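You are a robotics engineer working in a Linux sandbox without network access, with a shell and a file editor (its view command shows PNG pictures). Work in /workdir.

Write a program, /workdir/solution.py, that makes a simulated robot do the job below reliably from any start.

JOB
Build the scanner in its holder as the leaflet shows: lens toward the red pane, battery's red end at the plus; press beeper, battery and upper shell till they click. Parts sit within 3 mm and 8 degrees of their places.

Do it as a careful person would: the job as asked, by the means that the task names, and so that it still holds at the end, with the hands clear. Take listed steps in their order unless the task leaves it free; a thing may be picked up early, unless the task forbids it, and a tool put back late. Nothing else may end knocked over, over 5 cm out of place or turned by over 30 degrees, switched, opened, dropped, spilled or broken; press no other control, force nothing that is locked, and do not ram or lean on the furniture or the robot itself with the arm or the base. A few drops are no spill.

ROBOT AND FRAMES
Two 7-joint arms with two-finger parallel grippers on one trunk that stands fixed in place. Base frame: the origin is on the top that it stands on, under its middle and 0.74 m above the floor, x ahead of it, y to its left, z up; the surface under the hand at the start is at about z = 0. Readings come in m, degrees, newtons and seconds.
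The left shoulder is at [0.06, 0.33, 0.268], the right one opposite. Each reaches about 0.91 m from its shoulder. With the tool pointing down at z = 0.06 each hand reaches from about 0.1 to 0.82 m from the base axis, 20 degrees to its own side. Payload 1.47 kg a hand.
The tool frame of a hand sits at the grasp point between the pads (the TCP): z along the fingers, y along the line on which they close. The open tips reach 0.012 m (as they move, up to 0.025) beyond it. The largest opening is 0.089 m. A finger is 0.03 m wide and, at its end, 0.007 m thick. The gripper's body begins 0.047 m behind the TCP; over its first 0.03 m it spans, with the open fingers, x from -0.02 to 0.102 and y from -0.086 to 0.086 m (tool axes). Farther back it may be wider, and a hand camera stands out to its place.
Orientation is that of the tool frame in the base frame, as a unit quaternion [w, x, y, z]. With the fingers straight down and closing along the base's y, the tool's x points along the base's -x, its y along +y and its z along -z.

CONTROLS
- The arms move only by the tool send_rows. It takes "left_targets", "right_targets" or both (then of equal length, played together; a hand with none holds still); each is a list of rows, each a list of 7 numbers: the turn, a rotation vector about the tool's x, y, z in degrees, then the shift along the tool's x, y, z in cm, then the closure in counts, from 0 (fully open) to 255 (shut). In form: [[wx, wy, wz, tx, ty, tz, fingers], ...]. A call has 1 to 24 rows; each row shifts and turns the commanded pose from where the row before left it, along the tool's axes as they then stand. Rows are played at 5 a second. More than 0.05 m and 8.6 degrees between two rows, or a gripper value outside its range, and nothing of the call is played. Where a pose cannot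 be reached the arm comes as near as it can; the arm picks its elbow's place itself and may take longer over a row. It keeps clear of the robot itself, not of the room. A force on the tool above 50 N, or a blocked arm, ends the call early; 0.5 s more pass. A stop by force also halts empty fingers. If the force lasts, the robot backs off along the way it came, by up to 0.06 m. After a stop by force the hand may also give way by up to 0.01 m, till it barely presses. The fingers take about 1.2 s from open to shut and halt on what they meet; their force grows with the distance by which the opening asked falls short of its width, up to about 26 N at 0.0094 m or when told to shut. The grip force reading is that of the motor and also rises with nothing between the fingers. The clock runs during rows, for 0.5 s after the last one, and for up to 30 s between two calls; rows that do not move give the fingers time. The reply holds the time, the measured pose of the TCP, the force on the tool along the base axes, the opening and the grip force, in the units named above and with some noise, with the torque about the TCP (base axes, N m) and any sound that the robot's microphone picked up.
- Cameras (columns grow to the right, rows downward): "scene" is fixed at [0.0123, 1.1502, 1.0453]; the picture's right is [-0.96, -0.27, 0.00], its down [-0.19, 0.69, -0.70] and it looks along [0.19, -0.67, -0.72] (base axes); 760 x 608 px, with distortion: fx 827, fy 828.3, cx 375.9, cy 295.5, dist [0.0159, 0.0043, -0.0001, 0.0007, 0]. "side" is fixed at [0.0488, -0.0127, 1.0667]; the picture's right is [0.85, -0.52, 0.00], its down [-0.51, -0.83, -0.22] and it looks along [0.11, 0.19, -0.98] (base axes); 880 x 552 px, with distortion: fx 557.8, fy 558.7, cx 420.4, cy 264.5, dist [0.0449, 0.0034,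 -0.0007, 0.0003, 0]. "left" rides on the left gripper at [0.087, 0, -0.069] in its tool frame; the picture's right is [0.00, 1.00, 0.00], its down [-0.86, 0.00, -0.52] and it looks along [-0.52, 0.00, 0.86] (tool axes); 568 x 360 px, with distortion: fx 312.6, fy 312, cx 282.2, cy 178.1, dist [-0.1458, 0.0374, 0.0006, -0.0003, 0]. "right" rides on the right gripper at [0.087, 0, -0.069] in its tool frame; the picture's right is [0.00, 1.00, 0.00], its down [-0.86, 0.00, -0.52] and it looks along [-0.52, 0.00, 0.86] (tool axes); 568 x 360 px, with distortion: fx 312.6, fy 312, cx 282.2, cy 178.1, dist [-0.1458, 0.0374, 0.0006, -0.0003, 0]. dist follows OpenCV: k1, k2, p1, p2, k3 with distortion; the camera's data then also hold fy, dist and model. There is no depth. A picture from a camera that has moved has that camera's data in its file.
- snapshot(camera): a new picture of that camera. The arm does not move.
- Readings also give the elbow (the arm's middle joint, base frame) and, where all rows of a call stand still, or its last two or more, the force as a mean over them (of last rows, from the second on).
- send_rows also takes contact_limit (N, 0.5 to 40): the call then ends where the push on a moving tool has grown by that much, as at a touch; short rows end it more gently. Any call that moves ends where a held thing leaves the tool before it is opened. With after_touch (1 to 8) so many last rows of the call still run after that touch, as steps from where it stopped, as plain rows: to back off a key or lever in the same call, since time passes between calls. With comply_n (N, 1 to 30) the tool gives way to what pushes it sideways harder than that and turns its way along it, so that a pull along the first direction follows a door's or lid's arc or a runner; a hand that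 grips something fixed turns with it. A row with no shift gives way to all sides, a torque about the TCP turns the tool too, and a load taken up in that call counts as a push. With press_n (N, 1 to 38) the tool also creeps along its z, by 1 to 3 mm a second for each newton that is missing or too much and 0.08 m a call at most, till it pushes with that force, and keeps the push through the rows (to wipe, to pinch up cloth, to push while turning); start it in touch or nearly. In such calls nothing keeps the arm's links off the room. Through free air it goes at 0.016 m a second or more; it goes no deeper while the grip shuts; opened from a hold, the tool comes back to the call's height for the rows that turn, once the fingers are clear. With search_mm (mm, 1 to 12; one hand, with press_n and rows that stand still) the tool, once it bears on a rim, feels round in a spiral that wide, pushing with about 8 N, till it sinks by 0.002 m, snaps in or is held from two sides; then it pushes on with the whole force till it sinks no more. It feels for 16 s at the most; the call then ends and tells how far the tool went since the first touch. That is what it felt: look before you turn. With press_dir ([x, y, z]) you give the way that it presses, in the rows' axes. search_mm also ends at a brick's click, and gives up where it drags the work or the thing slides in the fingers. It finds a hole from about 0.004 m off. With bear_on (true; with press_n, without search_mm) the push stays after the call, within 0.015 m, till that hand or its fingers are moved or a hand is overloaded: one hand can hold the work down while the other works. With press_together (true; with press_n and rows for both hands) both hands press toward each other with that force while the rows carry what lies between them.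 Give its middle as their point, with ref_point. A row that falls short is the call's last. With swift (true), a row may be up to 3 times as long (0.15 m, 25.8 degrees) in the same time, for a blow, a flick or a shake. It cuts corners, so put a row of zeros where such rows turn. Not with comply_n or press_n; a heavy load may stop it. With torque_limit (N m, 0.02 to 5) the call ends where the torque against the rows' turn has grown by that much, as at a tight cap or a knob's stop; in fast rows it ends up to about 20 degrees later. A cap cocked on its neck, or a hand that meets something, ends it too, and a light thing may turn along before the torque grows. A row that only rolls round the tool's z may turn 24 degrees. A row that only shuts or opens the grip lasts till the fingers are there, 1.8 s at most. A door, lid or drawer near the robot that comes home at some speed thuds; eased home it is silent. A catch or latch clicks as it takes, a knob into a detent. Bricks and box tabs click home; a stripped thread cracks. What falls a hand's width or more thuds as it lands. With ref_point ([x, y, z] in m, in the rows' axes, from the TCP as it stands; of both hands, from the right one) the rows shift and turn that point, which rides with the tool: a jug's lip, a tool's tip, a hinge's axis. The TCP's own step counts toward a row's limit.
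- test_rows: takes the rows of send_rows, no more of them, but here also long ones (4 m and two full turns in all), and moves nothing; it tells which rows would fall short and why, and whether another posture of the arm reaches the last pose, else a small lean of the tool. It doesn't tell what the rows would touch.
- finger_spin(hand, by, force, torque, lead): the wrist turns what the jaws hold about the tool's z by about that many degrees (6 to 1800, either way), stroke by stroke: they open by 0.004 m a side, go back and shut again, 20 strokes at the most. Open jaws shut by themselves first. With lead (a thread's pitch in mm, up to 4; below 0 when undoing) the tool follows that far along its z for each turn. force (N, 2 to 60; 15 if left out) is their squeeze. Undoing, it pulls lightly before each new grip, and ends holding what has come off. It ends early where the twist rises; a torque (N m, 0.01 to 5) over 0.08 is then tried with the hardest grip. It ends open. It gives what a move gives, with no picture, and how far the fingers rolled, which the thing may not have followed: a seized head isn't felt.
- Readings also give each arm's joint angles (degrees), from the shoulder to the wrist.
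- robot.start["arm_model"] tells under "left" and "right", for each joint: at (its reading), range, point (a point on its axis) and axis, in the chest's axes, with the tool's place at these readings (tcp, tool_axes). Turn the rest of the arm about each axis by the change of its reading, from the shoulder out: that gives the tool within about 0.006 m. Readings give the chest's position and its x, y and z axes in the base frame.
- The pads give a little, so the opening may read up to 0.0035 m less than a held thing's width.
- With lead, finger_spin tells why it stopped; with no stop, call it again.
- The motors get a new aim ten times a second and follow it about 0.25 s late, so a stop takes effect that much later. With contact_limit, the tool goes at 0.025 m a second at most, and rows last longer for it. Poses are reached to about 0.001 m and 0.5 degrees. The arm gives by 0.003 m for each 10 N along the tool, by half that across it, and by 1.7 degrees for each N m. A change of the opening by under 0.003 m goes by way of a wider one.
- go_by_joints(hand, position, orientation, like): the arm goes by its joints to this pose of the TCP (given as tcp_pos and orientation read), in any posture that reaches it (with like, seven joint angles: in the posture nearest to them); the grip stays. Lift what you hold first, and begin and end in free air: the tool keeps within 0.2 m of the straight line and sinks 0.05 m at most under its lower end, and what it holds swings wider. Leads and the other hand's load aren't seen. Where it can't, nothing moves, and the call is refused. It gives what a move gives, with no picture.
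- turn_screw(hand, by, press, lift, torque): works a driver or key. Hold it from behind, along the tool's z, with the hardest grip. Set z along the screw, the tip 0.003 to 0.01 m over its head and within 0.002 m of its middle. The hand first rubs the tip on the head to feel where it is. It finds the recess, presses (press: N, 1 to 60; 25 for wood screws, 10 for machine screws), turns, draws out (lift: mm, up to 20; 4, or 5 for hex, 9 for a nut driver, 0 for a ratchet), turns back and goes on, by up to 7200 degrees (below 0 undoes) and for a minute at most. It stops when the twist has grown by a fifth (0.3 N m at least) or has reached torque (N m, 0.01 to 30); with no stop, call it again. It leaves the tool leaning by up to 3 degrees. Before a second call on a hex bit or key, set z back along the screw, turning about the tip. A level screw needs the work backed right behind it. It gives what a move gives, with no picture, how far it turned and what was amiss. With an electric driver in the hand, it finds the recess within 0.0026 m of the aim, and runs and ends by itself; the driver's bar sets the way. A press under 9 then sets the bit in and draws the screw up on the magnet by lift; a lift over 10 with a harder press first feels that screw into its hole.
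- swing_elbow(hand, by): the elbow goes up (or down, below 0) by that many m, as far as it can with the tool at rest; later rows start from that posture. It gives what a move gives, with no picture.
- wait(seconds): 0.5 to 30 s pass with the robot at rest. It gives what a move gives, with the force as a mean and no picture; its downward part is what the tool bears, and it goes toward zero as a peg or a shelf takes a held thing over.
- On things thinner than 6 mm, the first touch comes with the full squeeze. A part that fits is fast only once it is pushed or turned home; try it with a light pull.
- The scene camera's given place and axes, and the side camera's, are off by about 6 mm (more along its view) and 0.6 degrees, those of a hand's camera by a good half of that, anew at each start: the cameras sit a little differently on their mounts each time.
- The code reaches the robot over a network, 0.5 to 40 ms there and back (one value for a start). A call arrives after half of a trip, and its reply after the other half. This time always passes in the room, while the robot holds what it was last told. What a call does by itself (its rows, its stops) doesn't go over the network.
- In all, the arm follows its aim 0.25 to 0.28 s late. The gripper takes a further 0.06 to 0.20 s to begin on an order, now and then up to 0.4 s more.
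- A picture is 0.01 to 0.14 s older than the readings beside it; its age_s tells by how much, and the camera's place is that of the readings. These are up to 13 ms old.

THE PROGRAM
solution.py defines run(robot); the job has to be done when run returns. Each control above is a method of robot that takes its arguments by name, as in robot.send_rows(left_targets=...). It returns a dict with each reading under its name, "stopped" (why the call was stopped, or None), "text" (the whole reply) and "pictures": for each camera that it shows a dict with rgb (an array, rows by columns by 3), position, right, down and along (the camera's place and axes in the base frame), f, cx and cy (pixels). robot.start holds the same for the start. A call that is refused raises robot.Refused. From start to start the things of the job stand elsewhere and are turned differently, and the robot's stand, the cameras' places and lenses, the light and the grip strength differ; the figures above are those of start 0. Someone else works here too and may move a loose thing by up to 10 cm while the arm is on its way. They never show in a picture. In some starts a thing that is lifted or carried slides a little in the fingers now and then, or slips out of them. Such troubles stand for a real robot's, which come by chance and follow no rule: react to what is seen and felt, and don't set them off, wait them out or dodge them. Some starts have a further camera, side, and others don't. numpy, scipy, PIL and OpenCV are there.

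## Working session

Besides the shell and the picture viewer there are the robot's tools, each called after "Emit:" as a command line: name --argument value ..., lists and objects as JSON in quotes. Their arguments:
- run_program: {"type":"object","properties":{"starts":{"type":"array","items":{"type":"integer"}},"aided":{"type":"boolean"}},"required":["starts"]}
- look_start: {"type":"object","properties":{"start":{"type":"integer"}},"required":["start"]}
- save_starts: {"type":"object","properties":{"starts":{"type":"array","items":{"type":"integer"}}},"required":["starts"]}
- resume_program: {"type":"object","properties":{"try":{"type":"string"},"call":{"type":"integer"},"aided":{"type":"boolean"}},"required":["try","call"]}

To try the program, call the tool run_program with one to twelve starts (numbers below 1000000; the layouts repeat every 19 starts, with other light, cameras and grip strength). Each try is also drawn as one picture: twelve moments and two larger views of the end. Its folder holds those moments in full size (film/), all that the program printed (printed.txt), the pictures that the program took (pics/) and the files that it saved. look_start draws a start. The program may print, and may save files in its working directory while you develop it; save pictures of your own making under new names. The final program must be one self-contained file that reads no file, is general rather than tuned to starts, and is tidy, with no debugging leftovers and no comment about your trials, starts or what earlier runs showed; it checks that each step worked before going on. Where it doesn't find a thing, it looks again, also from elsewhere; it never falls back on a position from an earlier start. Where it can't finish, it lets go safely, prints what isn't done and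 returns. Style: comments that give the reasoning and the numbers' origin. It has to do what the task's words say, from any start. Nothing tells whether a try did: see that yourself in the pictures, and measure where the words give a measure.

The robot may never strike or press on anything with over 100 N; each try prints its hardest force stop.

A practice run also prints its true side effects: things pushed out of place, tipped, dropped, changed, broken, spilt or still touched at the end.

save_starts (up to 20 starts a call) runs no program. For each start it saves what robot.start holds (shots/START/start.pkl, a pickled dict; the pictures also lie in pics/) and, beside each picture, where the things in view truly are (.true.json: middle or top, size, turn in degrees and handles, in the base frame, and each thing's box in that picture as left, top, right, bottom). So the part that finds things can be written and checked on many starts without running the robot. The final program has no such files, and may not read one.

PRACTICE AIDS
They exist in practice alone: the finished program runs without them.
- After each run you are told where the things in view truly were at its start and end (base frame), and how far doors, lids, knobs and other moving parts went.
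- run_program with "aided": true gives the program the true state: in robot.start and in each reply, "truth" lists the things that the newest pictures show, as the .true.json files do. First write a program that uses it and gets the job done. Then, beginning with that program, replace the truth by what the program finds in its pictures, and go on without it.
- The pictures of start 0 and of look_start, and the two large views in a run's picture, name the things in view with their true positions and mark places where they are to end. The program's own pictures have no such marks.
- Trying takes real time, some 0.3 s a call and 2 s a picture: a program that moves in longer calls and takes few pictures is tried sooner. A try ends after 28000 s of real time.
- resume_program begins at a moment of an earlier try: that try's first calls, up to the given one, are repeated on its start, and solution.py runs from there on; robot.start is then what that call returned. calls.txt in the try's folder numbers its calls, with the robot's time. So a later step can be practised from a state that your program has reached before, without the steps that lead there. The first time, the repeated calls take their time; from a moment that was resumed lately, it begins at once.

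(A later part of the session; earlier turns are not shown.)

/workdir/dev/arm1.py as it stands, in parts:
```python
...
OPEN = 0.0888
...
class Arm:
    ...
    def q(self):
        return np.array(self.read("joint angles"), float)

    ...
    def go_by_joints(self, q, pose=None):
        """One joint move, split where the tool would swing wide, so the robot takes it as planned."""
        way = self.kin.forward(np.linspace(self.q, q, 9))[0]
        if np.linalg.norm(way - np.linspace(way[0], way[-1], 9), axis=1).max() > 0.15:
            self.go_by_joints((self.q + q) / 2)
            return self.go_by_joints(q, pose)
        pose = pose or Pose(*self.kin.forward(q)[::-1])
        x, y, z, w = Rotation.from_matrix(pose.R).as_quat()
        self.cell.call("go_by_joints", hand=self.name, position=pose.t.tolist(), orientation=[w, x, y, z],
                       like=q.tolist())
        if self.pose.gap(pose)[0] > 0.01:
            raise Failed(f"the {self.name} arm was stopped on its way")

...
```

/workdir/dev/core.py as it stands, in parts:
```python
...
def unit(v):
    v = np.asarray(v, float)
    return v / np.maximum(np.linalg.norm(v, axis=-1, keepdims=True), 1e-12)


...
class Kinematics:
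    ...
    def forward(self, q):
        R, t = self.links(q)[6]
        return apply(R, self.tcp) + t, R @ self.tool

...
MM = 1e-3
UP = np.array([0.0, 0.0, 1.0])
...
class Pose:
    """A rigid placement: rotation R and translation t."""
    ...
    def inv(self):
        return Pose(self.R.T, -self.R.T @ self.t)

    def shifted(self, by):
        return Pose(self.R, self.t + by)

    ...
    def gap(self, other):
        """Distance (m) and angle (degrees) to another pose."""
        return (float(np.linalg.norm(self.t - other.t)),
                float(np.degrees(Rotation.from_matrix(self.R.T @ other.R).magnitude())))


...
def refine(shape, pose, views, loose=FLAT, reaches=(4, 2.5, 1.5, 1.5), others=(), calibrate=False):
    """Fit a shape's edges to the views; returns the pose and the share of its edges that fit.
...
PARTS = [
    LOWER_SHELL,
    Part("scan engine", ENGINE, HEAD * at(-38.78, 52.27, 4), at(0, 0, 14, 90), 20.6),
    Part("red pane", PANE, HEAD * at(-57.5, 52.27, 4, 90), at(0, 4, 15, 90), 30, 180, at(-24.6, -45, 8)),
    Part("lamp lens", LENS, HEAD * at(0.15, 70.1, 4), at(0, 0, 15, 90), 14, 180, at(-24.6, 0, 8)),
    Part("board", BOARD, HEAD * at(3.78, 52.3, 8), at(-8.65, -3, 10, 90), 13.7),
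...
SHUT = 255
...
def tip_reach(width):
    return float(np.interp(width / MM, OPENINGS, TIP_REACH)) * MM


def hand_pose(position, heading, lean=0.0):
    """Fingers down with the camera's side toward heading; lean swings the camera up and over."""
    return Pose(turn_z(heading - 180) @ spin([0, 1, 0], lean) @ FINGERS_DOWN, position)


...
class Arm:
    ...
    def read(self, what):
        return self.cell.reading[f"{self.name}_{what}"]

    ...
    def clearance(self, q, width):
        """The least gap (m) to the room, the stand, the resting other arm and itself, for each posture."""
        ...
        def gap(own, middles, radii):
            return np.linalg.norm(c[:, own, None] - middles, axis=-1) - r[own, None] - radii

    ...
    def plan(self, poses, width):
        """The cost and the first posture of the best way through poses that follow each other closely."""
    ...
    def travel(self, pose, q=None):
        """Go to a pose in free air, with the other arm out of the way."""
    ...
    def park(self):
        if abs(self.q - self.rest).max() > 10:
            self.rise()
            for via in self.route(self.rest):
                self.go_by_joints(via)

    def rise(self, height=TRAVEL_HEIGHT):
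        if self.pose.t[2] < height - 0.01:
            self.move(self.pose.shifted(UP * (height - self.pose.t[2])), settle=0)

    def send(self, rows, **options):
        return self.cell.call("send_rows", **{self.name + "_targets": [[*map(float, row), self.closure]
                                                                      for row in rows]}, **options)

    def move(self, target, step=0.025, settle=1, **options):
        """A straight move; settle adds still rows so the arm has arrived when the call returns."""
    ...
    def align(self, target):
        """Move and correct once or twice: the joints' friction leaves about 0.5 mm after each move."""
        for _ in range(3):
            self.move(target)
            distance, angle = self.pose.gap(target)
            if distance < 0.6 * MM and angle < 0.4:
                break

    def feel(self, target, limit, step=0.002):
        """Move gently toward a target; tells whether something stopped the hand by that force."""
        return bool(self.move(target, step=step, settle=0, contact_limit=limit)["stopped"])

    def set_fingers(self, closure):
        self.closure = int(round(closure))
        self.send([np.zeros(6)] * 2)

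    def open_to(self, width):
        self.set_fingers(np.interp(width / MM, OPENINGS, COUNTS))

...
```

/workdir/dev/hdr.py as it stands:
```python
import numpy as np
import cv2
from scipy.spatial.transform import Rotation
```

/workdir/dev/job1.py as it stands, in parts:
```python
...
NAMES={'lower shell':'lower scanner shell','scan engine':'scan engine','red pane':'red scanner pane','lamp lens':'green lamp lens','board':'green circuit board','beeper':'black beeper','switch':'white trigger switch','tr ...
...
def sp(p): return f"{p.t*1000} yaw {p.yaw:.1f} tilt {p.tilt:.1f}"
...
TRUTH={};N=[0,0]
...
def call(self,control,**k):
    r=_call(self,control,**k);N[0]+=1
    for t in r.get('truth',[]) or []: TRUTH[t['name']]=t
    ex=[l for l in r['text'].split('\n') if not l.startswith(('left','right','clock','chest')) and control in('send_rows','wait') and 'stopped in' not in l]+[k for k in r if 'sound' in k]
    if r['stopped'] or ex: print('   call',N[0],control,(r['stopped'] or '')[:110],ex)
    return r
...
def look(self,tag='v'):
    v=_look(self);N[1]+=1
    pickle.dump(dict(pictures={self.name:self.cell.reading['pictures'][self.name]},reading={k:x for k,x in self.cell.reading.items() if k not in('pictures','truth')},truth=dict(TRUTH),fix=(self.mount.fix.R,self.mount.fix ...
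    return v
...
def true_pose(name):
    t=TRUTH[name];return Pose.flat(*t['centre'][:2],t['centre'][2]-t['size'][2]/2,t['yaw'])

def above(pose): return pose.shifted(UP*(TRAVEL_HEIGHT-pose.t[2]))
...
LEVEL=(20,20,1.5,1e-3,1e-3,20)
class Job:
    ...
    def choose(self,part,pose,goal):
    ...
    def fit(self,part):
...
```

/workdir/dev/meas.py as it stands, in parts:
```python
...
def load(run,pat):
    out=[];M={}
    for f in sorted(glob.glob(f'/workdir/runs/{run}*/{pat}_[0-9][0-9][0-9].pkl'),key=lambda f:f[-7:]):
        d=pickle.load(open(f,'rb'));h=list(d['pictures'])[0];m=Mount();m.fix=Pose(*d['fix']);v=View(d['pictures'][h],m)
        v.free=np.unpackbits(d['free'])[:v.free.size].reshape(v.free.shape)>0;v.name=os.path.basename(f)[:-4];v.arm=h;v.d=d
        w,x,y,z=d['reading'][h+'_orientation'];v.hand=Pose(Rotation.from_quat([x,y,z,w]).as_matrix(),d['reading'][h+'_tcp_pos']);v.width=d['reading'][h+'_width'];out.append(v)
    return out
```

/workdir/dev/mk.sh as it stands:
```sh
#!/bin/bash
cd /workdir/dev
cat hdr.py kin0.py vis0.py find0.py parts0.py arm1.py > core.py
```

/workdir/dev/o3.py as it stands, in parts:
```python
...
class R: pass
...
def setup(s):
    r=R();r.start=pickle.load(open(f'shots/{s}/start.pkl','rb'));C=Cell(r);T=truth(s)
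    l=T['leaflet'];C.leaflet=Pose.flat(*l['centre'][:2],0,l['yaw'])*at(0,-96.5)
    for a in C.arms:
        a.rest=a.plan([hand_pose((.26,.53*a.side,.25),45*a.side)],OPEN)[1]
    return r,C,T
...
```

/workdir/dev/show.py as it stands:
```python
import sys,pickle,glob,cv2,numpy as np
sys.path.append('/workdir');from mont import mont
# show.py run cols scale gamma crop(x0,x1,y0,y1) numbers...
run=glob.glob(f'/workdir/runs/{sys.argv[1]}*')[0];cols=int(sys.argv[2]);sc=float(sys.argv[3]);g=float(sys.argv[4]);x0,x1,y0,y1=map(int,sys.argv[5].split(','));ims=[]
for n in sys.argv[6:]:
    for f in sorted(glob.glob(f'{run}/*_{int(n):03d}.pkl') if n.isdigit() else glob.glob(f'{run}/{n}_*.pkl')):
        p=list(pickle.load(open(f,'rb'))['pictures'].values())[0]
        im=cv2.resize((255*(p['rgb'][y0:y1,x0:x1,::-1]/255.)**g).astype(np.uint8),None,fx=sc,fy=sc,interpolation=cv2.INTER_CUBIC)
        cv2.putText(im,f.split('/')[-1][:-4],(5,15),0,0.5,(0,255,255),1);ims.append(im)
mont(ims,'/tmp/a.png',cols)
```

```bash
cd /workdir; cut -c1-210 runs/012_start6/printed.txt | sed 's/the force on the tool changed by as much as was asked; the commanded pose now l*i* *//' | head -48; cd dev; python show.py 012 3 1.1 0.55 60,480,0,330 contactplate uppershell
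```

```text
===== contact plate call 268 clock 338.5
right 1.6 [ 58.68  16.12  -8.67 113.48  14.07  58.64  45.  ] [66.13 30.92  4.3  91.79 10.31 61.84 65.  ]
first [342.89  69.47   6.96] yaw -91.6 tilt 0.0 0.79 truth [343.   69.    8.5] yaw -93.0 tilt 0.0
second [342.94  69.37   7.2 ] yaw -91.8 tilt 0.0 0.66
down False [-0.19  0.67 -0.81]
width 0.0242 27.9 [-0.2, -0.1, 0.4]
off [ 0.03 -0.    0.51]
in hand [ 0.37 -1.2  -0.93] yaw 3.9 tilt 2.6 0.29 0.0242
in hand [ 0.49 -1.52 -1.75] yaw 0.5 tilt 1.1 0.43 0.0242
shell [306.11 250.42  12.95] yaw -89.5 tilt 0.0 0.82
aligned [-0.18 -0.09 15.95]
in False [-0.08  0.71 -0.85] [-0.8, -2.3, 7.3] 0.0242
opened 0.0281 [0.3, 0.3, 0.1]
seated [ 0.09 -0.02  0.69] yaw 2.2 tilt 4.2 0.74
TRUE {'name': 'charging contact plate', 'centre': [0.224, 0.23, 0.029], 'size': [0.024, 0.004, 0.023], 'yaw': -90.0, 'tilt': 0, 'foot_top_z': [0.017, 0.04]} want [224.1  229.58  16.95] yaw -89.5 tilt 0.0
===== upper shell call 292 clock 364.0
left 1.6 [-92.39 -40.08   9.48 168.58   7.8   51.38 -95.  ] [ 25.3  -36.05  -2.71 166.64  -2.1   49.41  25.  ]
first [ 96.4  591.93  -1.23] yaw -95.1 tilt 0.0 0.87 truth [ 97.  592.    0.5] yaw -95.0 tilt 0.0
second [ 96.45 591.97  -1.01] yaw -95.2 tilt 0.0 0.76
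down False [ 0.22 -0.15  0.26]
width 0.036 26.3 [0.7, -0.3, 0.1]
off [-0.15 -0.   -0.15]
in hand [-0.55 -0.65  0.04] yaw -0.0 tilt 0.4 0.7 0.036
in hand [-0.47 -0.48 -0.  ] yaw 0.1 tilt 0.7 0.7 0.036
shell [306.11 250.42  12.95] yaw -89.5 tilt 0.0 0.0
aligned [ 0.35 -0.12 15.35]
   call 313 send_rows stopped in row 7 (left hand): []
in True [ 1.35 -0.62 10.45] [0.7, -1.2, 1.2] 0.036
   call 314 send_rows stopped in row 10 (left hand): []
again True [ 0.85 -1.02 10.05] [-0.3, -0.8, 1.9] 0.036
opened 0.0403 [-1.1, -0.5, -0.3]
seated [1.19 1.94 4.59] yaw -0.6 tilt 4.3 0.52
TRUE {'name': 'upper scanner shell', 'centre': [0.308, 0.248, 0.049], 'size': [0.104, 0.175, 0.017], 'yaw': -91.0, 'tilt': 10, 'foot_top_z': [0.027, 0.071]} want [306.11 250.42  27.95] yaw -89.5 tilt 0.0
   call 321 send_rows stopped in row 2 (left hand): []
press 4 True [ 0.6  -0.11 11.15] [0.1, -0.9, 0.9]
   call 322 send_rows stopped in row 8 (left hand): []
press 15 True [ 0.6  -0.41 10.95] [0.0, 0.6, 3.2]
   call 323 send_rows stopped in row 14 (left hand): []
press 25 True [ 4.   -2.41 10.55] [-0.9, -1.3, 4.5]
TRUE {'name': 'upper scanner shell', 'centre': [0.314, 0.246, 0.048], 'size': [0.104, 0.175, 0.017], 'yaw': -91.0, 'tilt': 9, 'foot_top_z': [0.024, 0.072]}
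   call 328 send_rows stopped in row 4 (left hand): []
press 4 True [ 0.12 -0.89 11.86] [0.6, 0.5, 2.5]
   call 329 send_rows stopped in row 9 (left hand): []
press 15 True [ 0.52 -1.09 11.76] [0.2, 0.7, 2.6]
   call 330 send_rows stopped in row 12 (left hand): []
press 25 True [ 0.82 -0.89 11.66] [0.0, 0.5, 4.2]
TRUE {'name': 'upper scanner shell', 'centre': [0.316, 0.244, 0.048], 'size': [0.104, 0.175, 0.017], 'yaw': -90.0, 'tilt': 10, 'foot_top_z': [0.023, 0.073]}
   call 335 send_rows stopped in row 6 (left hand): []
```

View /tmp/a.png

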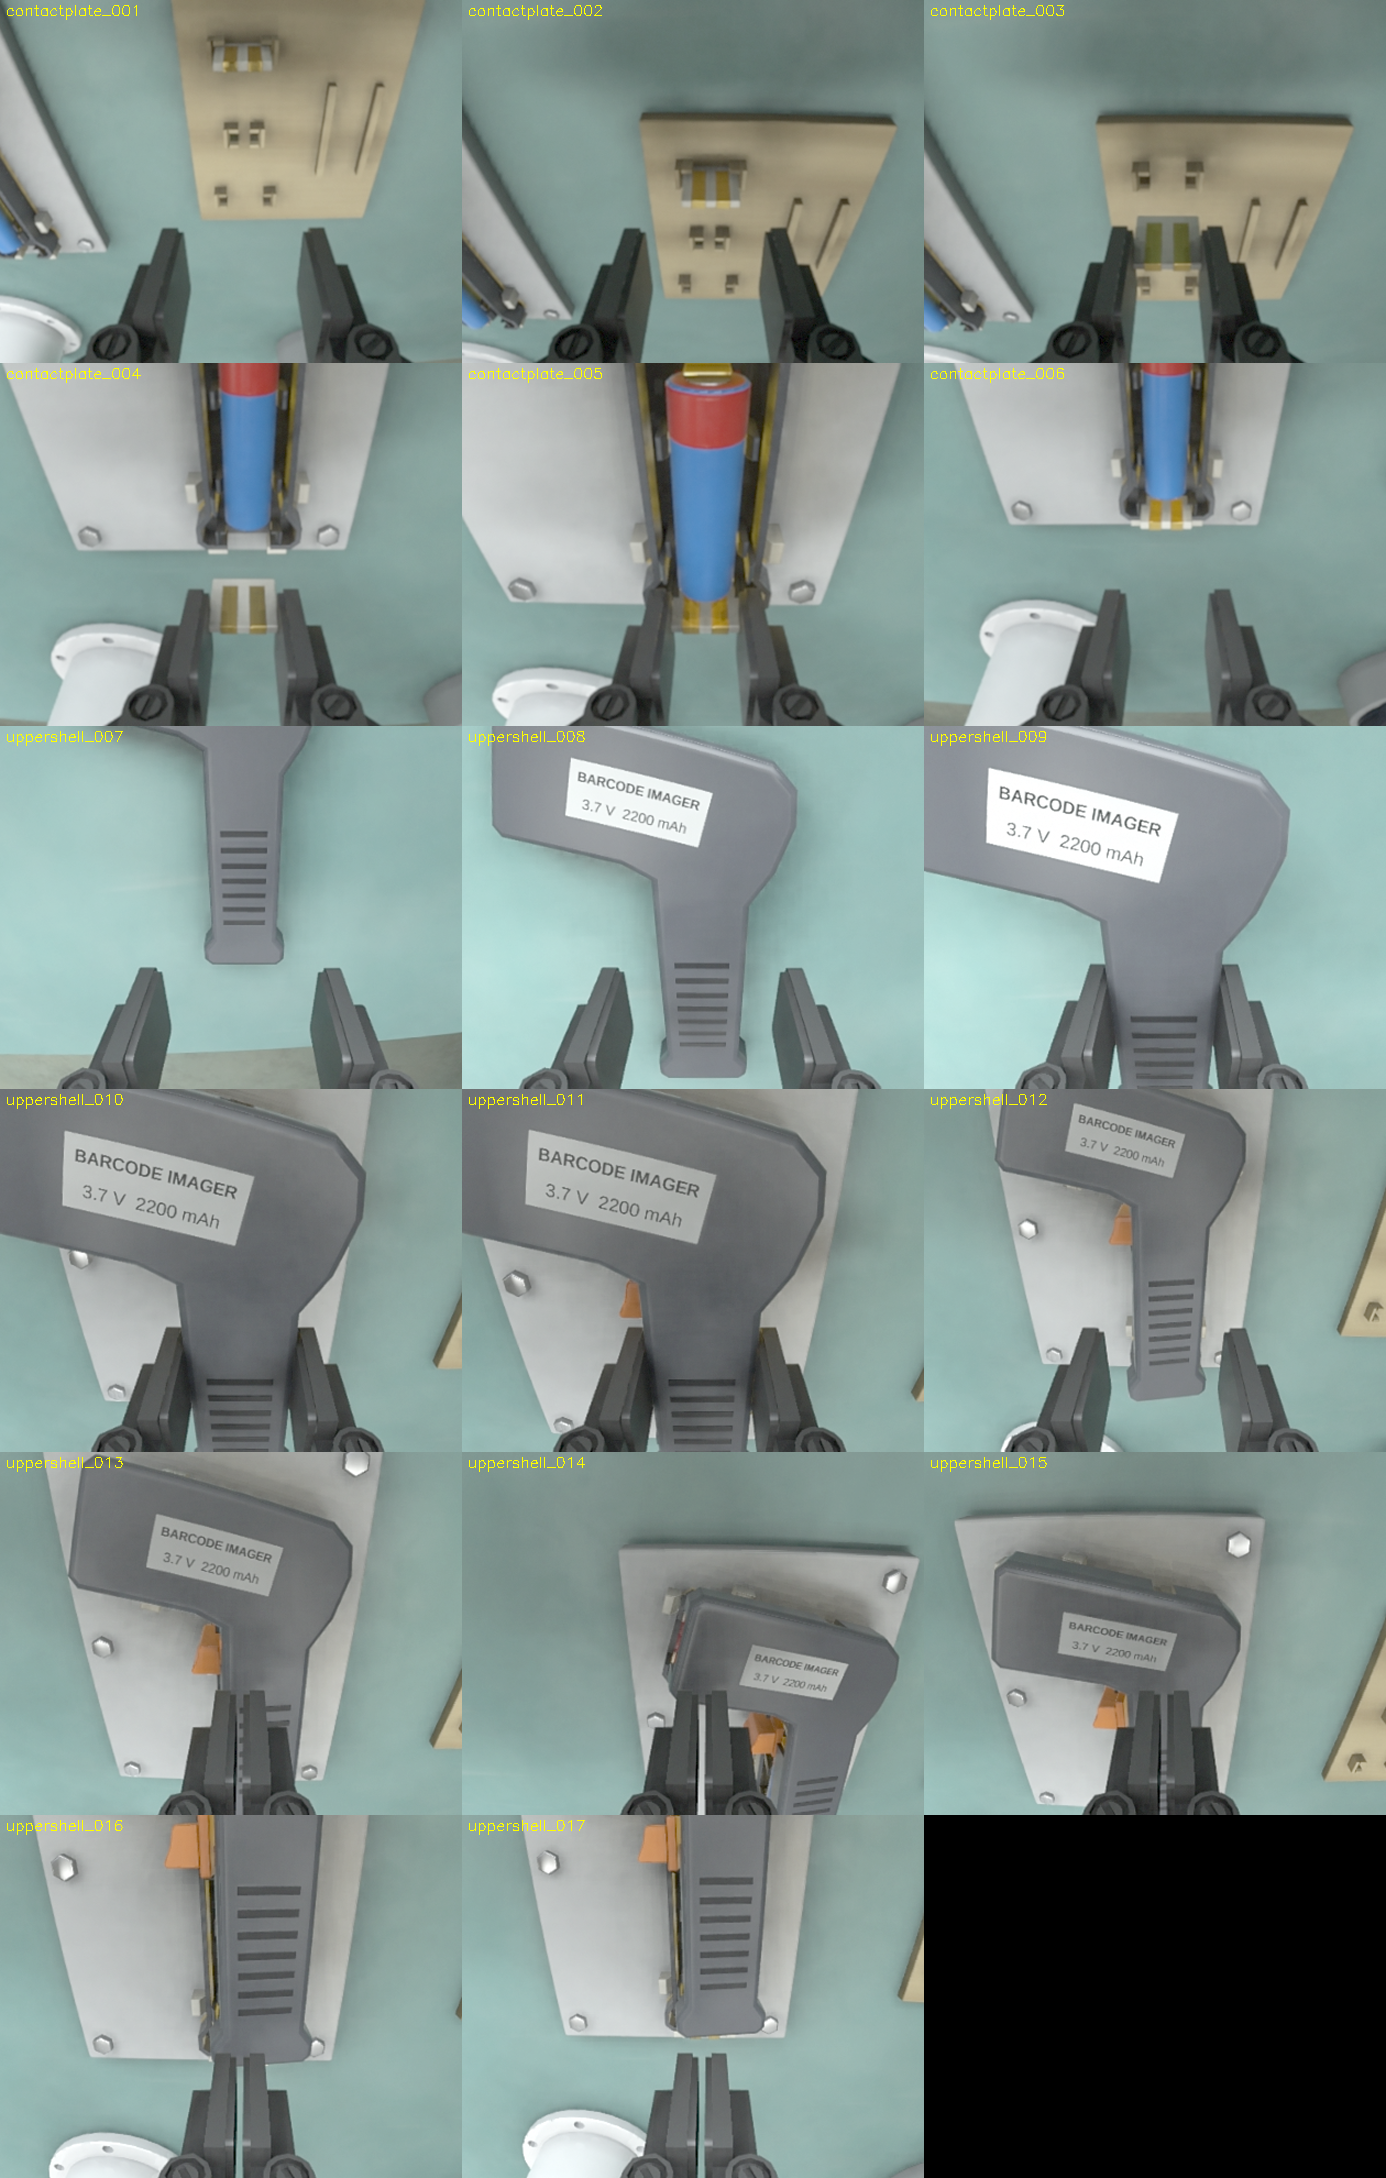

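```bash
cd /workdir/dev; cat > x1.py <<'E'

def run(robot):
    S=pickle.load(open('/workdir/runs/011_start6/state267.pk','rb'));first=pickle.load(open(f'/workdir/shots/6/start.pkl','rb'));first['arm_model']=S['model']
    robot.start=first;job=Job(robot);job.cell.call('wait',seconds=0.5);TRUTH.update(S['truth']);N[0]=268
    job.holder=Pose(*S['holder']);job.shell=Pose(*S['shell']);job.cell.leaflet=Pose(*S['leaf'])
    for a,f,r,c in zip(job.arms,S['fix'],S['rest'],S['closure']): a.mount.fix=Pose(*f);a.rest=r;a.closure=c
    job.built=PARTS[1:9];job.fit(PARTS[9]);self=job;part=PARTS[10];L,R=job.arms
    for hd in (0,100,-100):
        try:
            R.closure=150;R.travel(hand_pose(self.shell((0.01,0.01,0.1)),hd));R.move(R.pose.shifted(-UP*.04));R.look('full')
        except Failed as e: print(e)
    pose=true_pose(NAMES[part.name]);goal=self.shell*part.seat
    cost,arm,h,pose,q1,q2=self.choose(part,pose,goal);print(arm.name,round(cost,1),q1,q2)
    arm.travel(above(pose*h),q1);arm.closure=100
    arm.move(above(pose*h)*Pose(t=(-0.04,0,0.02)));v1=arm.look(part.name)
    arm.move((pose*h).shifted(UP*0.03));v2=arm.look(part.name)
    pose,s=refine(part.shape,pose,[v1,v2],LEVEL,(3,2,1.5,1.5));print('second',sp(pose),round(s,2))
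    arm.align((pose*h).shifted(UP*0.016));hit=arm.feel(pose*h,5,0.003);arm.set_fingers(SHUT)
    off=(h.inv().t-(arm.pose.inv()*pose).t)*(1,0,1);held=h.inv().shifted(-off)
    arm.rise(.2)
    try:
        arm.travel(hand_pose((.3,.2,.26),90,75.));keep=L.rest;L.rest=L.q;c=(L.pose*held).t;print('shown at',c)
        for dx,dz in ((0,0),(.1,0),(-.06,.06)):
            eye=c+(dx,-.19,dz-.03);al=unit(c-eye);rt=unit(np.cross(al,UP));cam=Pose(np.c_[rt,np.cross(al,rt),al],eye)
            try: R.closure=0;R.travel(cam*R.hand_in_camera);R.send([np.zeros(6)]*4);R.look('under')
            except Failed as e: print(e)
        R.park();L.rest=keep
    except Failed as e: print(e)
    arm.travel(above(goal*h),q2)
    target=goal*held.inv()
    for dx,dy in ((0,0),(0,0),(-1,0),(0,1)):
        t=target.shifted((dx*MM,dy*MM,0));arm.move(t.shifted(UP*.03));arm.align(t.shifted(UP*0.015));print('aligned',(arm.pose.t-target.t)*1000,arm.pose.gap(target))
        hit=arm.feel(t.shifted(-UP*0.004),5,0.0015);print('in',hit,(arm.pose.t-target.t)*1000,arm.read('wrist_force'),arm.read('torque'))
        r=arm.send([np.zeros(6)]*2,press_n=6,search_mm=4);print('search',(arm.pose.t-target.t)*1000,arm.pose.gap(target),r['stopped'],arm.read('mean force'),arm.read('torque'));arm.look(part.name);print(TRUTH[NAMES[part.name]],TRUTH['orange trigger'])
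        if arm.pose.t[2]-target.t[2]<.006: break
    for lim in (8,15,25):
        hit=arm.feel(arm.pose.shifted(-UP*0.008),lim,0.001);print('push',lim,hit,(arm.pose.t-target.t)*1000,arm.read('wrist_force'))
    arm.open_to(.044);arm.rise();arm.look(part.name);print(TRUTH[NAMES[part.name]])
    for x,y,z in [(20,-10,17),(-25,60,17),(30,48,17),(20,-62,17)]:
        tip=Pose(arm.pose.R,goal(np.array([x,y,z])*MM))*Pose(t=(0,0,-tip_reach(0)))
        arm.closure=250;arm.move(tip.shifted(UP*0.03),settle=4);arm.move(tip.shifted(UP*0.01))
        for lim in (4,15,25):
            hit=arm.feel(tip.shifted(-UP*0.012),lim,0.001);print('press',lim,hit,(arm.pose.t-tip.t)*1000,arm.read('wrist_force'))
        arm.move(tip.shifted(UP*0.03));arm.look(part.name);print('TRUE',TRUTH.get(NAMES[part.name]))
    arm.park()
E
cat core.py job1.py x1.py > ../solution.py
```

```text
(no output)
```

Emit:
resume_program --try "011_start6" --call 267 --aided true

```text
start 6: the program crashed; ended at 403 s after 51 calls; force stops 0; side effects: shell upper is still touched; picture: runs/013_start6/film.png
truly, at the start (base frame, m): lower scanner shell middle [0.362, 0.441, 0.011], turned 68.0 degrees; red scanner pane middle [0.253, 0.071, 0.02], turned -93.0 degrees; green lamp lens middle [0.298, 0.069, 0.02], turned -93.0 degrees; charging contact plate middle [0.343, 0.067, 0.02], turned -93.0 degrees; scan engine middle [0.113, 0.032, 0.011], turned 154.0 degrees; green circuit board middle [0.491, 0.029, 0.009], turned 53.0 degrees; white trigger switch middle [0.213, -0.164, 0.011], turned 76.0 degrees; orange trigger middle [0.37, -0.076, 0.011], turned -34.0 degrees; black beeper middle [0.316, -0.069, 0.008], turned -102.0 degrees; blue battery middle [0.295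, 0.015, 0.017], turned -93.0 degrees; upper scanner shell middle [0.097, 0.592, 0.009], turned -95.0 degrees; small parts rack middle [0.297, 0.044, 0.008], turned -93.0 degrees; leaflet middle [0.61, 0.295, 0.133], turned -92.0 degrees
truly, at the end (base frame, m): lower scanner shell middle [0.306, 0.25, 0.023], turned -90.0 degrees; red scanner pane middle [0.37, 0.292, 0.029], turned -15.0 degrees; green lamp lens middle [0.374, 0.231, 0.029], turned -105.0 degrees; charging contact plate middle [0.223, 0.23, 0.029], turned -90.0 degrees; scan engine middle [0.365, 0.274, 0.028], turned -105.0 degrees; green circuit board middle [0.355, 0.233, 0.03], turned -105.0 degrees; white trigger switch middle [0.318, 0.23, 0.028], turned -90.0 degrees; orange trigger middle [0.318, 0.25, 0.028], turned -90.0 degrees; black beeper middle [0.35, 0.224, 0.03], turned 166.0 degrees; blue battery middle [0.269, 0.23, 0.029], turned -90.0 degrees; upper scanner shell middle [0.28, 0.222, 0.263], turned 0.0 degrees; small parts rack middle [0.297, 0.046, 0.008], turned -92.0 degrees; leaflet middle [0.61, 0.295, 0.133], turned -92.0 degrees
===== contact plate call 268 clock 338.5
right 1.6 [ 58.68  16.12  -8.67 113.48  14.07  58.64  45.  ] [66.13 30.92  4.3  91.79 10.31 61.84 65.  ]
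first [342.78  69.47   6.94] yaw -91.7 tilt 0.0 0.83 truth [343.   69.    8.5] yaw -93.0 tilt 0.0
second [343.01  69.37   7.77] yaw -92.2 tilt 0.0 0.67
down False [-0.26  0.38 -0.18]
width 0.0239 27.8 [0.0, -0.8, 0.3]
off [-0.54 -0.    0.19]
in hand [ 0.5  -1.63  0.62] yaw 0.2 tilt 1.9 0.87 0.0239
in hand [ 0.39 -1.26  0.98] yaw 0.4 tilt 2.7 0.83 0.0239
shell [305.91 250.5   13.21] yaw -89.5 tilt 0.0 0.86
aligned [ 0.21 -0.06 14.65]
in False [-0.39  0.34 -0.65] [0.8, 0.1, 4.5] 0.0239
opened 0.0279 [-1.3, -0.9, -0.1]
seated [-1.03 -0.82  0.09] yaw -0.5 tilt 2.3 0.76
TRUE {'name': 'charging contact plate', 'centre': [0.223, 0.23, 0.029], 'size': [0.024, 0.004, 0.023], 'yaw': -90.0, 'tilt': 0, 'foot_top_z': [0.017, 0.04]} want [223.9  229.66  17.21] yaw -89.5 tilt 0.0
left 1.7 [-92.39 -40.08   9.48 168.58   7.8   51.38 -95.  ] [ 25.29 -36.11  -2.7  166.67  -2.09  49.44  25.  ]
second [ 96.78 592.2   -0.38] yaw -94.8 tilt 0.0 0.76
shown at [0.28 0.23 0.26]
the right arm cannot get there
the right arm cannot get there
the right arm cannot get there
Traceback (most recent call last):
  File "solution.py", line 963, in run
    arm.travel(above(goal*h),q2)
    ~~~~~~~~~~^^^^^^^^^^^^^^^^^^
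  File "solution.py", line 708, in travel
    self.go_by_joints(q, pose)
    ~~~~~~~~~~~~~~~~~^^^^^^^^^
  File "solution.py", line 693, in go_by_joints
    self.cell.call("go_by_joints", hand=self.name, position=pose.t.tolist(), orientation=[w, x, y, z],
    ~~~~~~~~~~~~~~^^^^^^^^^^^^^^^^^^^^^^^^^^^^^^^^^^^^^^^^^^^^^^^^^^^^^^^^^^^^^^^^^^^^^^^^^^^^^^^^^^^^
  File "solution.py", line 802, in call
    r=_call(self,control,**k);N[0]+=1
  File "solution.py", line 778, in call
    raise Failed(f"{control} was refused: {refusal}") from None
<run_path>.Failed: go_by_joints was refused: it found no way there; nothing moved
```

```bash
cd /workdir; cut -c1-330 runs/013_start6/printed.txt | sed 's/the force on the tool changed by as much as was asked; the commanded pose now l*i* *//' | sed -n '13,40p'; cd dev; python show.py 013 2 1.4 0.5 20,548,0,330 full under
```

```text
opened 0.0279 [-1.3, -0.9, -0.1]
seated [-1.03 -0.82  0.09] yaw -0.5 tilt 2.3 0.76
TRUE {'name': 'charging contact plate', 'centre': [0.223, 0.23, 0.029], 'size': [0.024, 0.004, 0.023], 'yaw': -90.0, 'tilt': 0, 'foot_top_z': [0.017, 0.04]} want [223.9  229.66  17.21] yaw -89.5 tilt 0.0
left 1.7 [-92.39 -40.08   9.48 168.58   7.8   51.38 -95.  ] [ 25.29 -36.11  -2.7  166.67  -2.09  49.44  25.  ]
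second [ 96.78 592.2   -0.38] yaw -94.8 tilt 0.0 0.76
shown at [0.28 0.23 0.26]
the right arm cannot get there
the right arm cannot get there
the right arm cannot get there
Traceback (most recent call last):
  File "solution.py", line 963, in run
    arm.travel(above(goal*h),q2)
    ~~~~~~~~~~^^^^^^^^^^^^^^^^^^
  File "solution.py", line 708, in travel
    self.go_by_joints(q, pose)
    ~~~~~~~~~~~~~~~~~^^^^^^^^^
  File "solution.py", line 693, in go_by_joints
    self.cell.call("go_by_joints", hand=self.name, position=pose.t.tolist(), orientation=[w, x, y, z],
    ~~~~~~~~~~~~~~^^^^^^^^^^^^^^^^^^^^^^^^^^^^^^^^^^^^^^^^^^^^^^^^^^^^^^^^^^^^^^^^^^^^^^^^^^^^^^^^^^^^
  File "solution.py", line 802, in call
    r=_call(self,control,**k);N[0]+=1
  File "solution.py", line 778, in call
```

View /tmp/a.png

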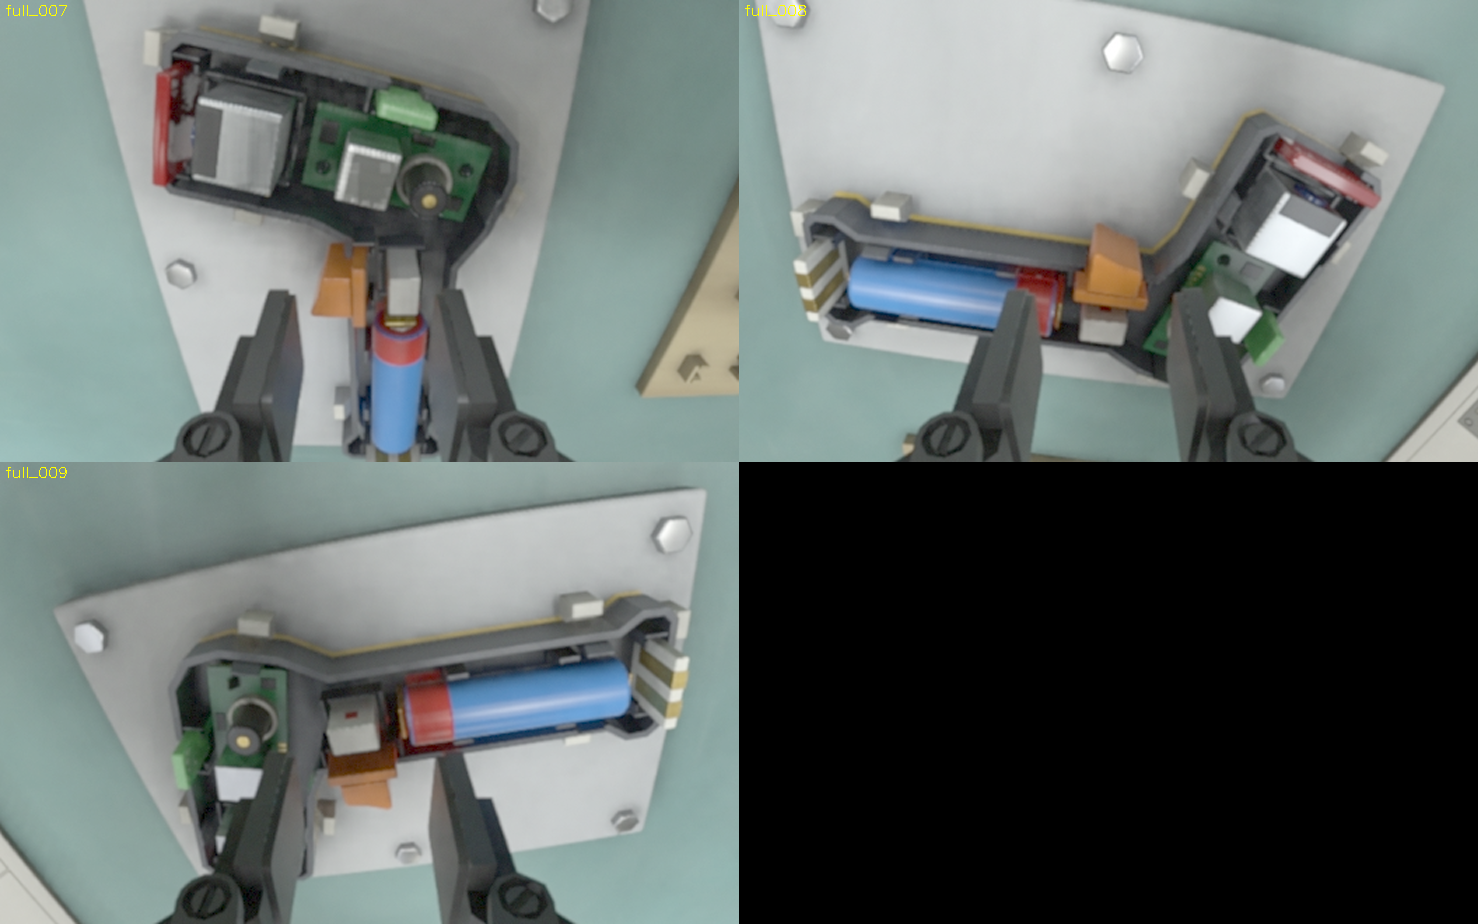

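```bash
cd /workdir/dev; cat > o7.py <<'E'
from o3 import *
r,C,T=setup(6);L,Rr=C.arms
q0=L.plan([hand_pose((.3,.2,.26),90,75.)],.036)[1];q1=np.array([25.29,-36.11,-2.7,166.67,-2.09,49.44,25.])
print(q0);q=np.linspace(q0,q1,12);p,Rm=L.kin.forward(q)
for a,b,c,d in zip(q,p,L.clearance(q,.036),Rm): print(a.round(),b,round(c,3),round(np.degrees(np.arccos(-d[2,2]))))
E
python o7.py; tail -12 ../runs/013_start6/calls.txt
```

```text
[ 91.95   9.86 -33.88 122.11 -31.98 115.46 150.  ]
[ 92.  10. -34. 122. -32. 115. 150.] [0.3  0.2  0.26] 0.127 75
[ 86.   6. -31. 126. -29. 109. 139.] [0.3  0.21 0.23] 0.122 68
[ 80.   2. -28. 130. -27. 103. 127.] [0.29 0.22 0.21] 0.12 61
[ 74.  -3. -25. 134. -24.  97. 116.] [0.28 0.23 0.19] 0.118 53
[ 68.  -7. -23. 138. -21.  91. 105.] [0.28 0.23 0.17] 0.117 46
[ 62. -11. -20. 142. -18.  85.  93.] [0.27 0.23 0.16] 0.118 39
[ 56. -15. -17. 146. -16.  79.  82.] [0.27 0.23 0.15] 0.122 32
[ 50. -19. -14. 150. -13.  73.  70.] [0.27 0.22 0.14] 0.126 26
[ 43. -24. -11. 155. -10.  67.  59.] [0.27 0.22 0.13] 0.13 19
[ 37. -28.  -8. 159.  -8.  61.  48.] [0.28 0.22 0.13] 0.123 13
[ 31. -32.  -6. 163.  -5.  55.  36.] [0.29 0.22 0.13] 0.103 6
[ 25. -36.  -3. 167.  -2.  49.  25.] [0.3  0.23 0.12] 0.084 0
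306 383.3 s go_by_joints
307 385.9 s go_by_joints
308 387.0 s send_rows
309 387.0 s snapshot
310 388.4 s send_rows
311 388.4 s snapshot
312 389.5 s send_rows
313 390.4 s send_rows
314 392.2 s send_rows
315 393.7 s send_rows
316 395.7 s send_rows
317 403.1 s go_by_joints
```

View /workdir/runs/013_start6/film.png

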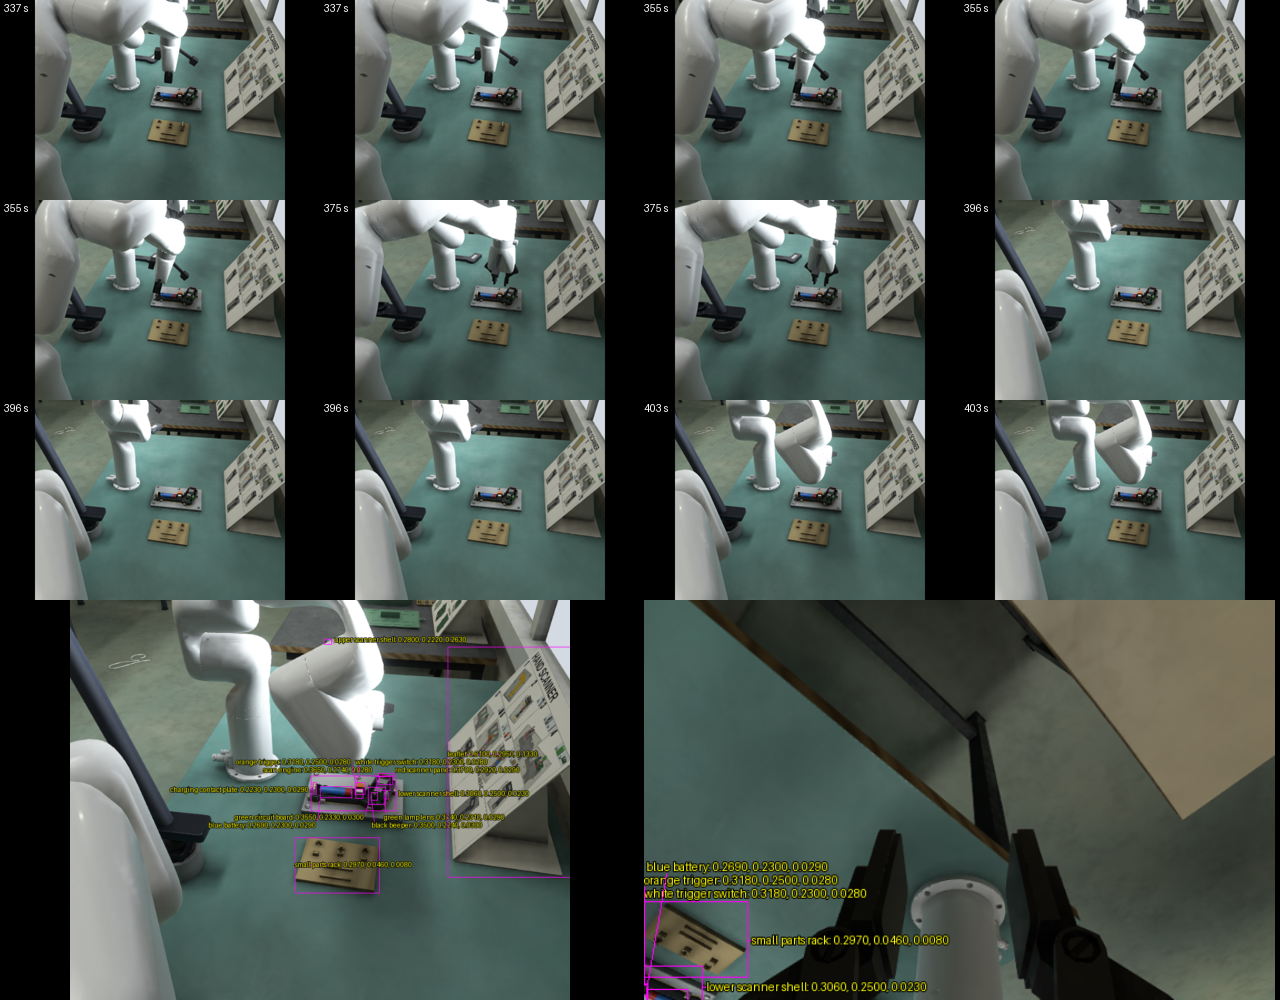

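```bash
cd /workdir/dev; python - <<'E'
s=open('arm1.py').read()
old=s[s.index('        self.cell.call("go_by_joints"'):s.index('        if self.pose.gap(pose)[0] > 0.01:')]
new='''        try:
            self.cell.call("go_by_joints", hand=self.name, position=pose.t.tolist(), orientation=[w, x, y, z],
                           like=q.tolist())
        except Failed:
            print('REFUSED',self.q,q)
            # Rows can trace the same way; only the elbow is then left to the robot.
            for p, R in zip(*self.kin.forward(np.linspace(self.q, q, int(abs(q - self.q).max() / 25) + 2)[1:-1])):
                self.move(Pose(R, p), step=0.04, settle=0)
            self.move(pose, step=0.04)
'''
open('arm1.py','w').write(s.replace(old,new))
s=open('x1.py').read()
s=s.replace("for hd in (0,100,-100):","for hd in ():").replace("hand_pose((.3,.2,.26),90,75.)","hand_pose((.33,.12,.26),-90,80.)")
s=s.replace("        for dx,dz in ((0,0),(.1,0),(-.06,.06)):","        job.cell.call('snapshot',camera='scene')\n        for dx,dz in ((0,0),(.1,0),(-.06,.06)):")
s=s.replace("rt=unit(np.cross(al,UP));cam","rt=-unit(np.cross(al,UP));cam").replace("(dx,-.19,dz-.03)","(dx,-.21,dz+.02)")
open('x1.py','w').write(s)
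E
./mk.sh; cat > o7.py <<'E'
from o3 import *
r,C,T=setup(6);L,R=C.arms
p=hand_pose((.33,.12,.26),-90,80.);q0=L.plan([p],.036)[1];print(q0);L.rest=q0;c=p((0.0,0,0.02))
for sg in (1,-1):
  for dx,dz in ((0,0),(.1,0),(-.06,.06)):
    eye=c+(dx,-.21,dz+.02);al=unit(c-eye);rt=sg*unit(np.cross(al,UP));cam=Pose(np.c_[rt,np.cross(al,rt),al],eye);print(sg,(cam*R.hand_in_camera).t,R.plan([cam*R.hand_in_camera],OPEN))
E
python o7.py
```

```text
[  24.01  -27.02  -27.86  161.52   73.6    74.69 -135.  ]
1 [ 0.33 -0.01  0.23] (np.float64(0.7531728798347161), array([  86.27,   48.84,  -60.75,  157.83,  149.12,  149.55, -145.  ]))
1 [ 0.39 -0.02  0.23] (np.float64(0.6358457321921821), array([ -34.4 ,   50.07,   47.95,  123.78,   67.36,   90.89, -150.  ]))
1 [ 0.29 -0.03  0.27] (np.float64(2.6357974916676405), array([ 95.94, -84.01, -85.19, 167.18, 125.57,  18.19, 150.  ]))
-1 [ 0.33 -0.    0.3 ] (np.float64(0.0009789640103847993), array([ 37.15, -30.49,  -2.19, 148.14,  63.29,  46.07,  85.  ]))
-1 [ 0.38 -0.01  0.31] (np.float64(0.0072282867913069215), array([ 26.36,  -5.93,  -5.95, 123.22,  54.83,  77.76,  65.  ]))
-1 [ 0.3  -0.    0.34] (np.float64(0.0013697360556756397), array([ 50.62, -39.69,  -2.59, 148.07,  23.33,  38.27, 140.  ]))
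```

```bash
cd /workdir/dev; cat core.py job1.py x1.py > ../solution.py
```

```text
(no output)
```

Emit:
resume_program --try "011_start6" --call 267 --aided true

```text
start 6: the program ran to its end; ended at 489 s after 97 calls; force stops 0; side effects: none; picture: runs/014_start6/film.png
truly, at the start (base frame, m): lower scanner shell middle [0.362, 0.441, 0.011], turned 68.0 degrees; red scanner pane middle [0.253, 0.071, 0.02], turned -93.0 degrees; green lamp lens middle [0.298, 0.069, 0.02], turned -93.0 degrees; charging contact plate middle [0.343, 0.067, 0.02], turned -93.0 degrees; scan engine middle [0.113, 0.032, 0.011], turned 154.0 degrees; green circuit board middle [0.491, 0.029, 0.009], turned 53.0 degrees; white trigger switch middle [0.213, -0.164, 0.011], turned 76.0 degrees; orange trigger middle [0.37, -0.076, 0.011], turned -34.0 degrees; black beeper middle [0.316, -0.069, 0.008], turned -102.0 degrees; blue battery middle [0.295, 0.015, 0.017], turned -93.0 degrees; upper scanner shell middle [0.097, 0.592, 0.009], turned -95.0 degrees; small parts rack middle [0.297, 0.044, 0.008], turned -93.0 degrees; leaflet middle [0.61, 0.295, 0.133], turned -92.0 degrees
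truly, at the end (base frame, m): lower scanner shell middle [0.306, 0.25, 0.023], turned -90.0 degrees; charging contact plate middle [0.224, 0.23, 0.029], turned -90.0 degrees; orange trigger middle [0.319, 0.25, 0.028], turned -91.0 degrees; blue battery middle [0.269, 0.23, 0.029], turned -90.0 degrees; upper scanner shell middle [0.308, 0.254, 0.04], turned -89.0 degrees; leaflet middle [0.61, 0.295, 0.133], turned -92.0 degrees
02] [0.0, 0.2, 1.7]
   call 338 send_rows stopped in row 12 (left hand): the force on the tool changed by as much as was asked; the commanded pose now l []
press 25 True [ 0.41 -0.46  2.92] [1.0, 0.3, 2.5]
TRUE {'name': 'upper scanner shell', 'centre': [0.305, 0.254, 0.04], 'size': [0.104, 0.175, 0.017], 'yaw': -86.0, 'tilt': 2, 'foot_top_z': [0.029, 0.051]}
   call 343 send_rows stopped in row 9 (left hand): the force on the tool changed by as much as was asked; the commanded pose now li []
press 4 True [ 0.53 -1.02  5.11] [-0.8, 0.0, 2.2]
   call 344 send_rows stopped in row 10 (left hand): the force on the tool changed by as much as was asked; the commanded pose now l []
press 15 True [ 1.43 -0.92  4.01] [0.4, 0.2, 2.6]
   call 345 send_rows stopped in row 15 (left hand): the force on the tool changed by as much as was asked; the commanded pose now l []
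press 25 True [1.43 0.28 3.81] [-2.5, 2.1, 7.8]
TRUE {'name': 'upper scanner shell', 'centre': [0.306, 0.257, 0.04], 'size': [0.104, 0.175, 0.017], 'yaw': -88.0, 'tilt': 6, 'foot_top_z': [0.023, 0.057]}
   call 350 send_rows stopped in row 9 (left hand): the force on the tool changed by as much as was asked; the commanded pose now li []
press 4 True [0.62 0.13 3.51] [-0.4, -0.8, 1.4]
   call 351 send_rows stopped in row 8 (left hand): the force on the tool changed by as much as was asked; the commanded pose now li []
press 15 True [ 0.42 -0.17  3.41] [-0.3, 0.3, 1.3]
   call 352 send_rows stopped in row 12 (left hand): the force on the tool changed by as much as was asked; the commanded pose now l []
press 25 True [ 0.42 -0.67  2.31] [-0.8, -0.8, 1.3]
TRUE {'name': 'upper scanner shell', 'centre': [0.308, 0.255, 0.04], 'size': [0.104, 0.175, 0.017], 'yaw': -89.0, 'tilt': 2, 'foot_top_z': [0.028, 0.052]}
   call 357 send_rows stopped in row 8 (left hand): the force on the tool changed by as much as was asked; the commanded pose now li []
press 4 True [-0.2   0.12  5.21] [0.3, 0.4, 1.9]
   call 358 send_rows stopped in row 8 (left hand): the force on the tool changed by as much as was asked; the commanded pose now li []
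press 15 True [ 0.   -0.38  4.81] [-1.5, 1.2, 2.5]
   call 359 send_rows stopped in row 10 (left hand): the force on the tool changed by as much as was asked; the commanded pose now l []
press 25 True [ 0.5  -0.98  4.31] [-1.0, 3.0, 6.4]
TRUE {'name': 'upper scanner shell', 'centre': [0.308, 0.254, 0.04], 'size': [0.104, 0.175, 0.017], 'yaw': -89.0, 'tilt': 2, 'foot_top_z': [0.028, 0.052]}
```

```bash
cd /workdir; cut -c1-400 runs/014_start6/printed.txt | sed 's/the force on the tool changed by as much as was asked; the commanded pose now l*i* *//' | sed -n '16,50p'; cd dev; python show.py 014 2 1.4 0.5 0,568,0,360 under
```

```text
left 1.6 [-92.39 -40.08   9.48 168.58   7.8   51.38 -95.  ] [ 25.31 -36.09  -2.8  166.66  -2.17  49.43  25.  ]
second [ 96.61 592.18  -0.27] yaw -94.8 tilt 0.0 0.75
shown at [0.35 0.09 0.26]
REFUSED [  23.   -26.9  -26.9  161.5   73.8   75.1 -135. ] [ 25.31 -36.09  -2.8  166.66  -2.17  49.43  25.  ]
aligned [ 0.84  0.47 15.06] (0.015087374228429816, 0.3640842582783556)
   call 325 send_rows stopped in row 8 (left hand): []
in True [-0.06  0.97  5.76] [-0.5, 0.2, 0.2] [0.01, -0.01, 0.01]
   call 326 send_rows  ['the left tool went since the first touch: [-0.0023, 0.003, -0.003]']
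search [-2.06  4.07  2.56] (0.005225878361393832, 3.4445367777551583) None [-0.25, -0.39, 5.55] [-0.28, -0.15, 0.19]
{'name': 'upper scanner shell', 'centre': [0.304, 0.255, 0.04], 'size': [0.104, 0.175, 0.017], 'yaw': -86.0, 'tilt': 2, 'foot_top_z': [0.029, 0.051]} {'name': 'orange trigger', 'centre': [0.317, 0.25, 0.028], 'size': [0.017, 0.022, 0.022], 'yaw': -88.0, 'tilt': 1, 'foot_top_z': [0.017, 0.039]}
   call 328 send_rows stopped in row 3 (left hand): []
push 8 True [-1.56  3.77  2.66] [0.2, -0.8, -0.1]
   call 329 send_rows stopped in row 6 (left hand): []
push 15 True [-1.26  3.57  2.66] [0.4, 0.5, 1.0]
push 25 False [-0.56  3.17  2.46] [-7.5, 1.7, 22.7]
{'name': 'upper scanner shell', 'centre': [0.305, 0.255, 0.04], 'size': [0.104, 0.175, 0.017], 'yaw': -86.0, 'tilt': 2, 'foot_top_z': [0.029, 0.051]}
   call 336 send_rows stopped in row 10 (left hand): []
press 4 True [0.21 0.14 3.32] [0.1, 0.0, 0.8]
   call 337 send_rows stopped in row 8 (left hand): []
press 15 True [ 0.91 -0.46  3.02] [0.0, 0.2, 1.7]
   call 338 send_rows stopped in row 12 (left hand): []
press 25 True [ 0.41 -0.46  2.92] [1.0, 0.3, 2.5]
TRUE {'name': 'upper scanner shell', 'centre': [0.305, 0.254, 0.04], 'size': [0.104, 0.175, 0.017], 'yaw': -86.0, 'tilt': 2, 'foot_top_z': [0.029, 0.051]}
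   call 343 send_rows stopped in row 9 (left hand): []
press 4 True [ 0.53 -1.02  5.11] [-0.8, 0.0, 2.2]
   call 344 send_rows stopped in row 10 (left hand): []
press 15 True [ 1.43 -0.92  4.01] [0.4, 0.2, 2.6]
   call 345 send_rows stopped in row 15 (left hand): []
press 25 True [1.43 0.28 3.81] [-2.5, 2.1, 7.8]
TRUE {'name': 'upper scanner shell', 'centre': [0.306, 0.257, 0.04], 'size': [0.104, 0.175, 0.017], 'yaw': -88.0, 'tilt': 6, 'foot_top_z': [0.023, 0.057]}
   call 350 send_rows stopped in row 9 (left hand): []
press 4 True [0.62 0.13 3.51] [-0.4, -0.8, 1.4]
   call 351 send_rows stopped in row 8 (left hand): []
press 15 True [ 0.42 -0.17  3.41] [-0.3, 0.3, 1.3]
   call 352 send_rows stopped in row 12 (left hand): []
```

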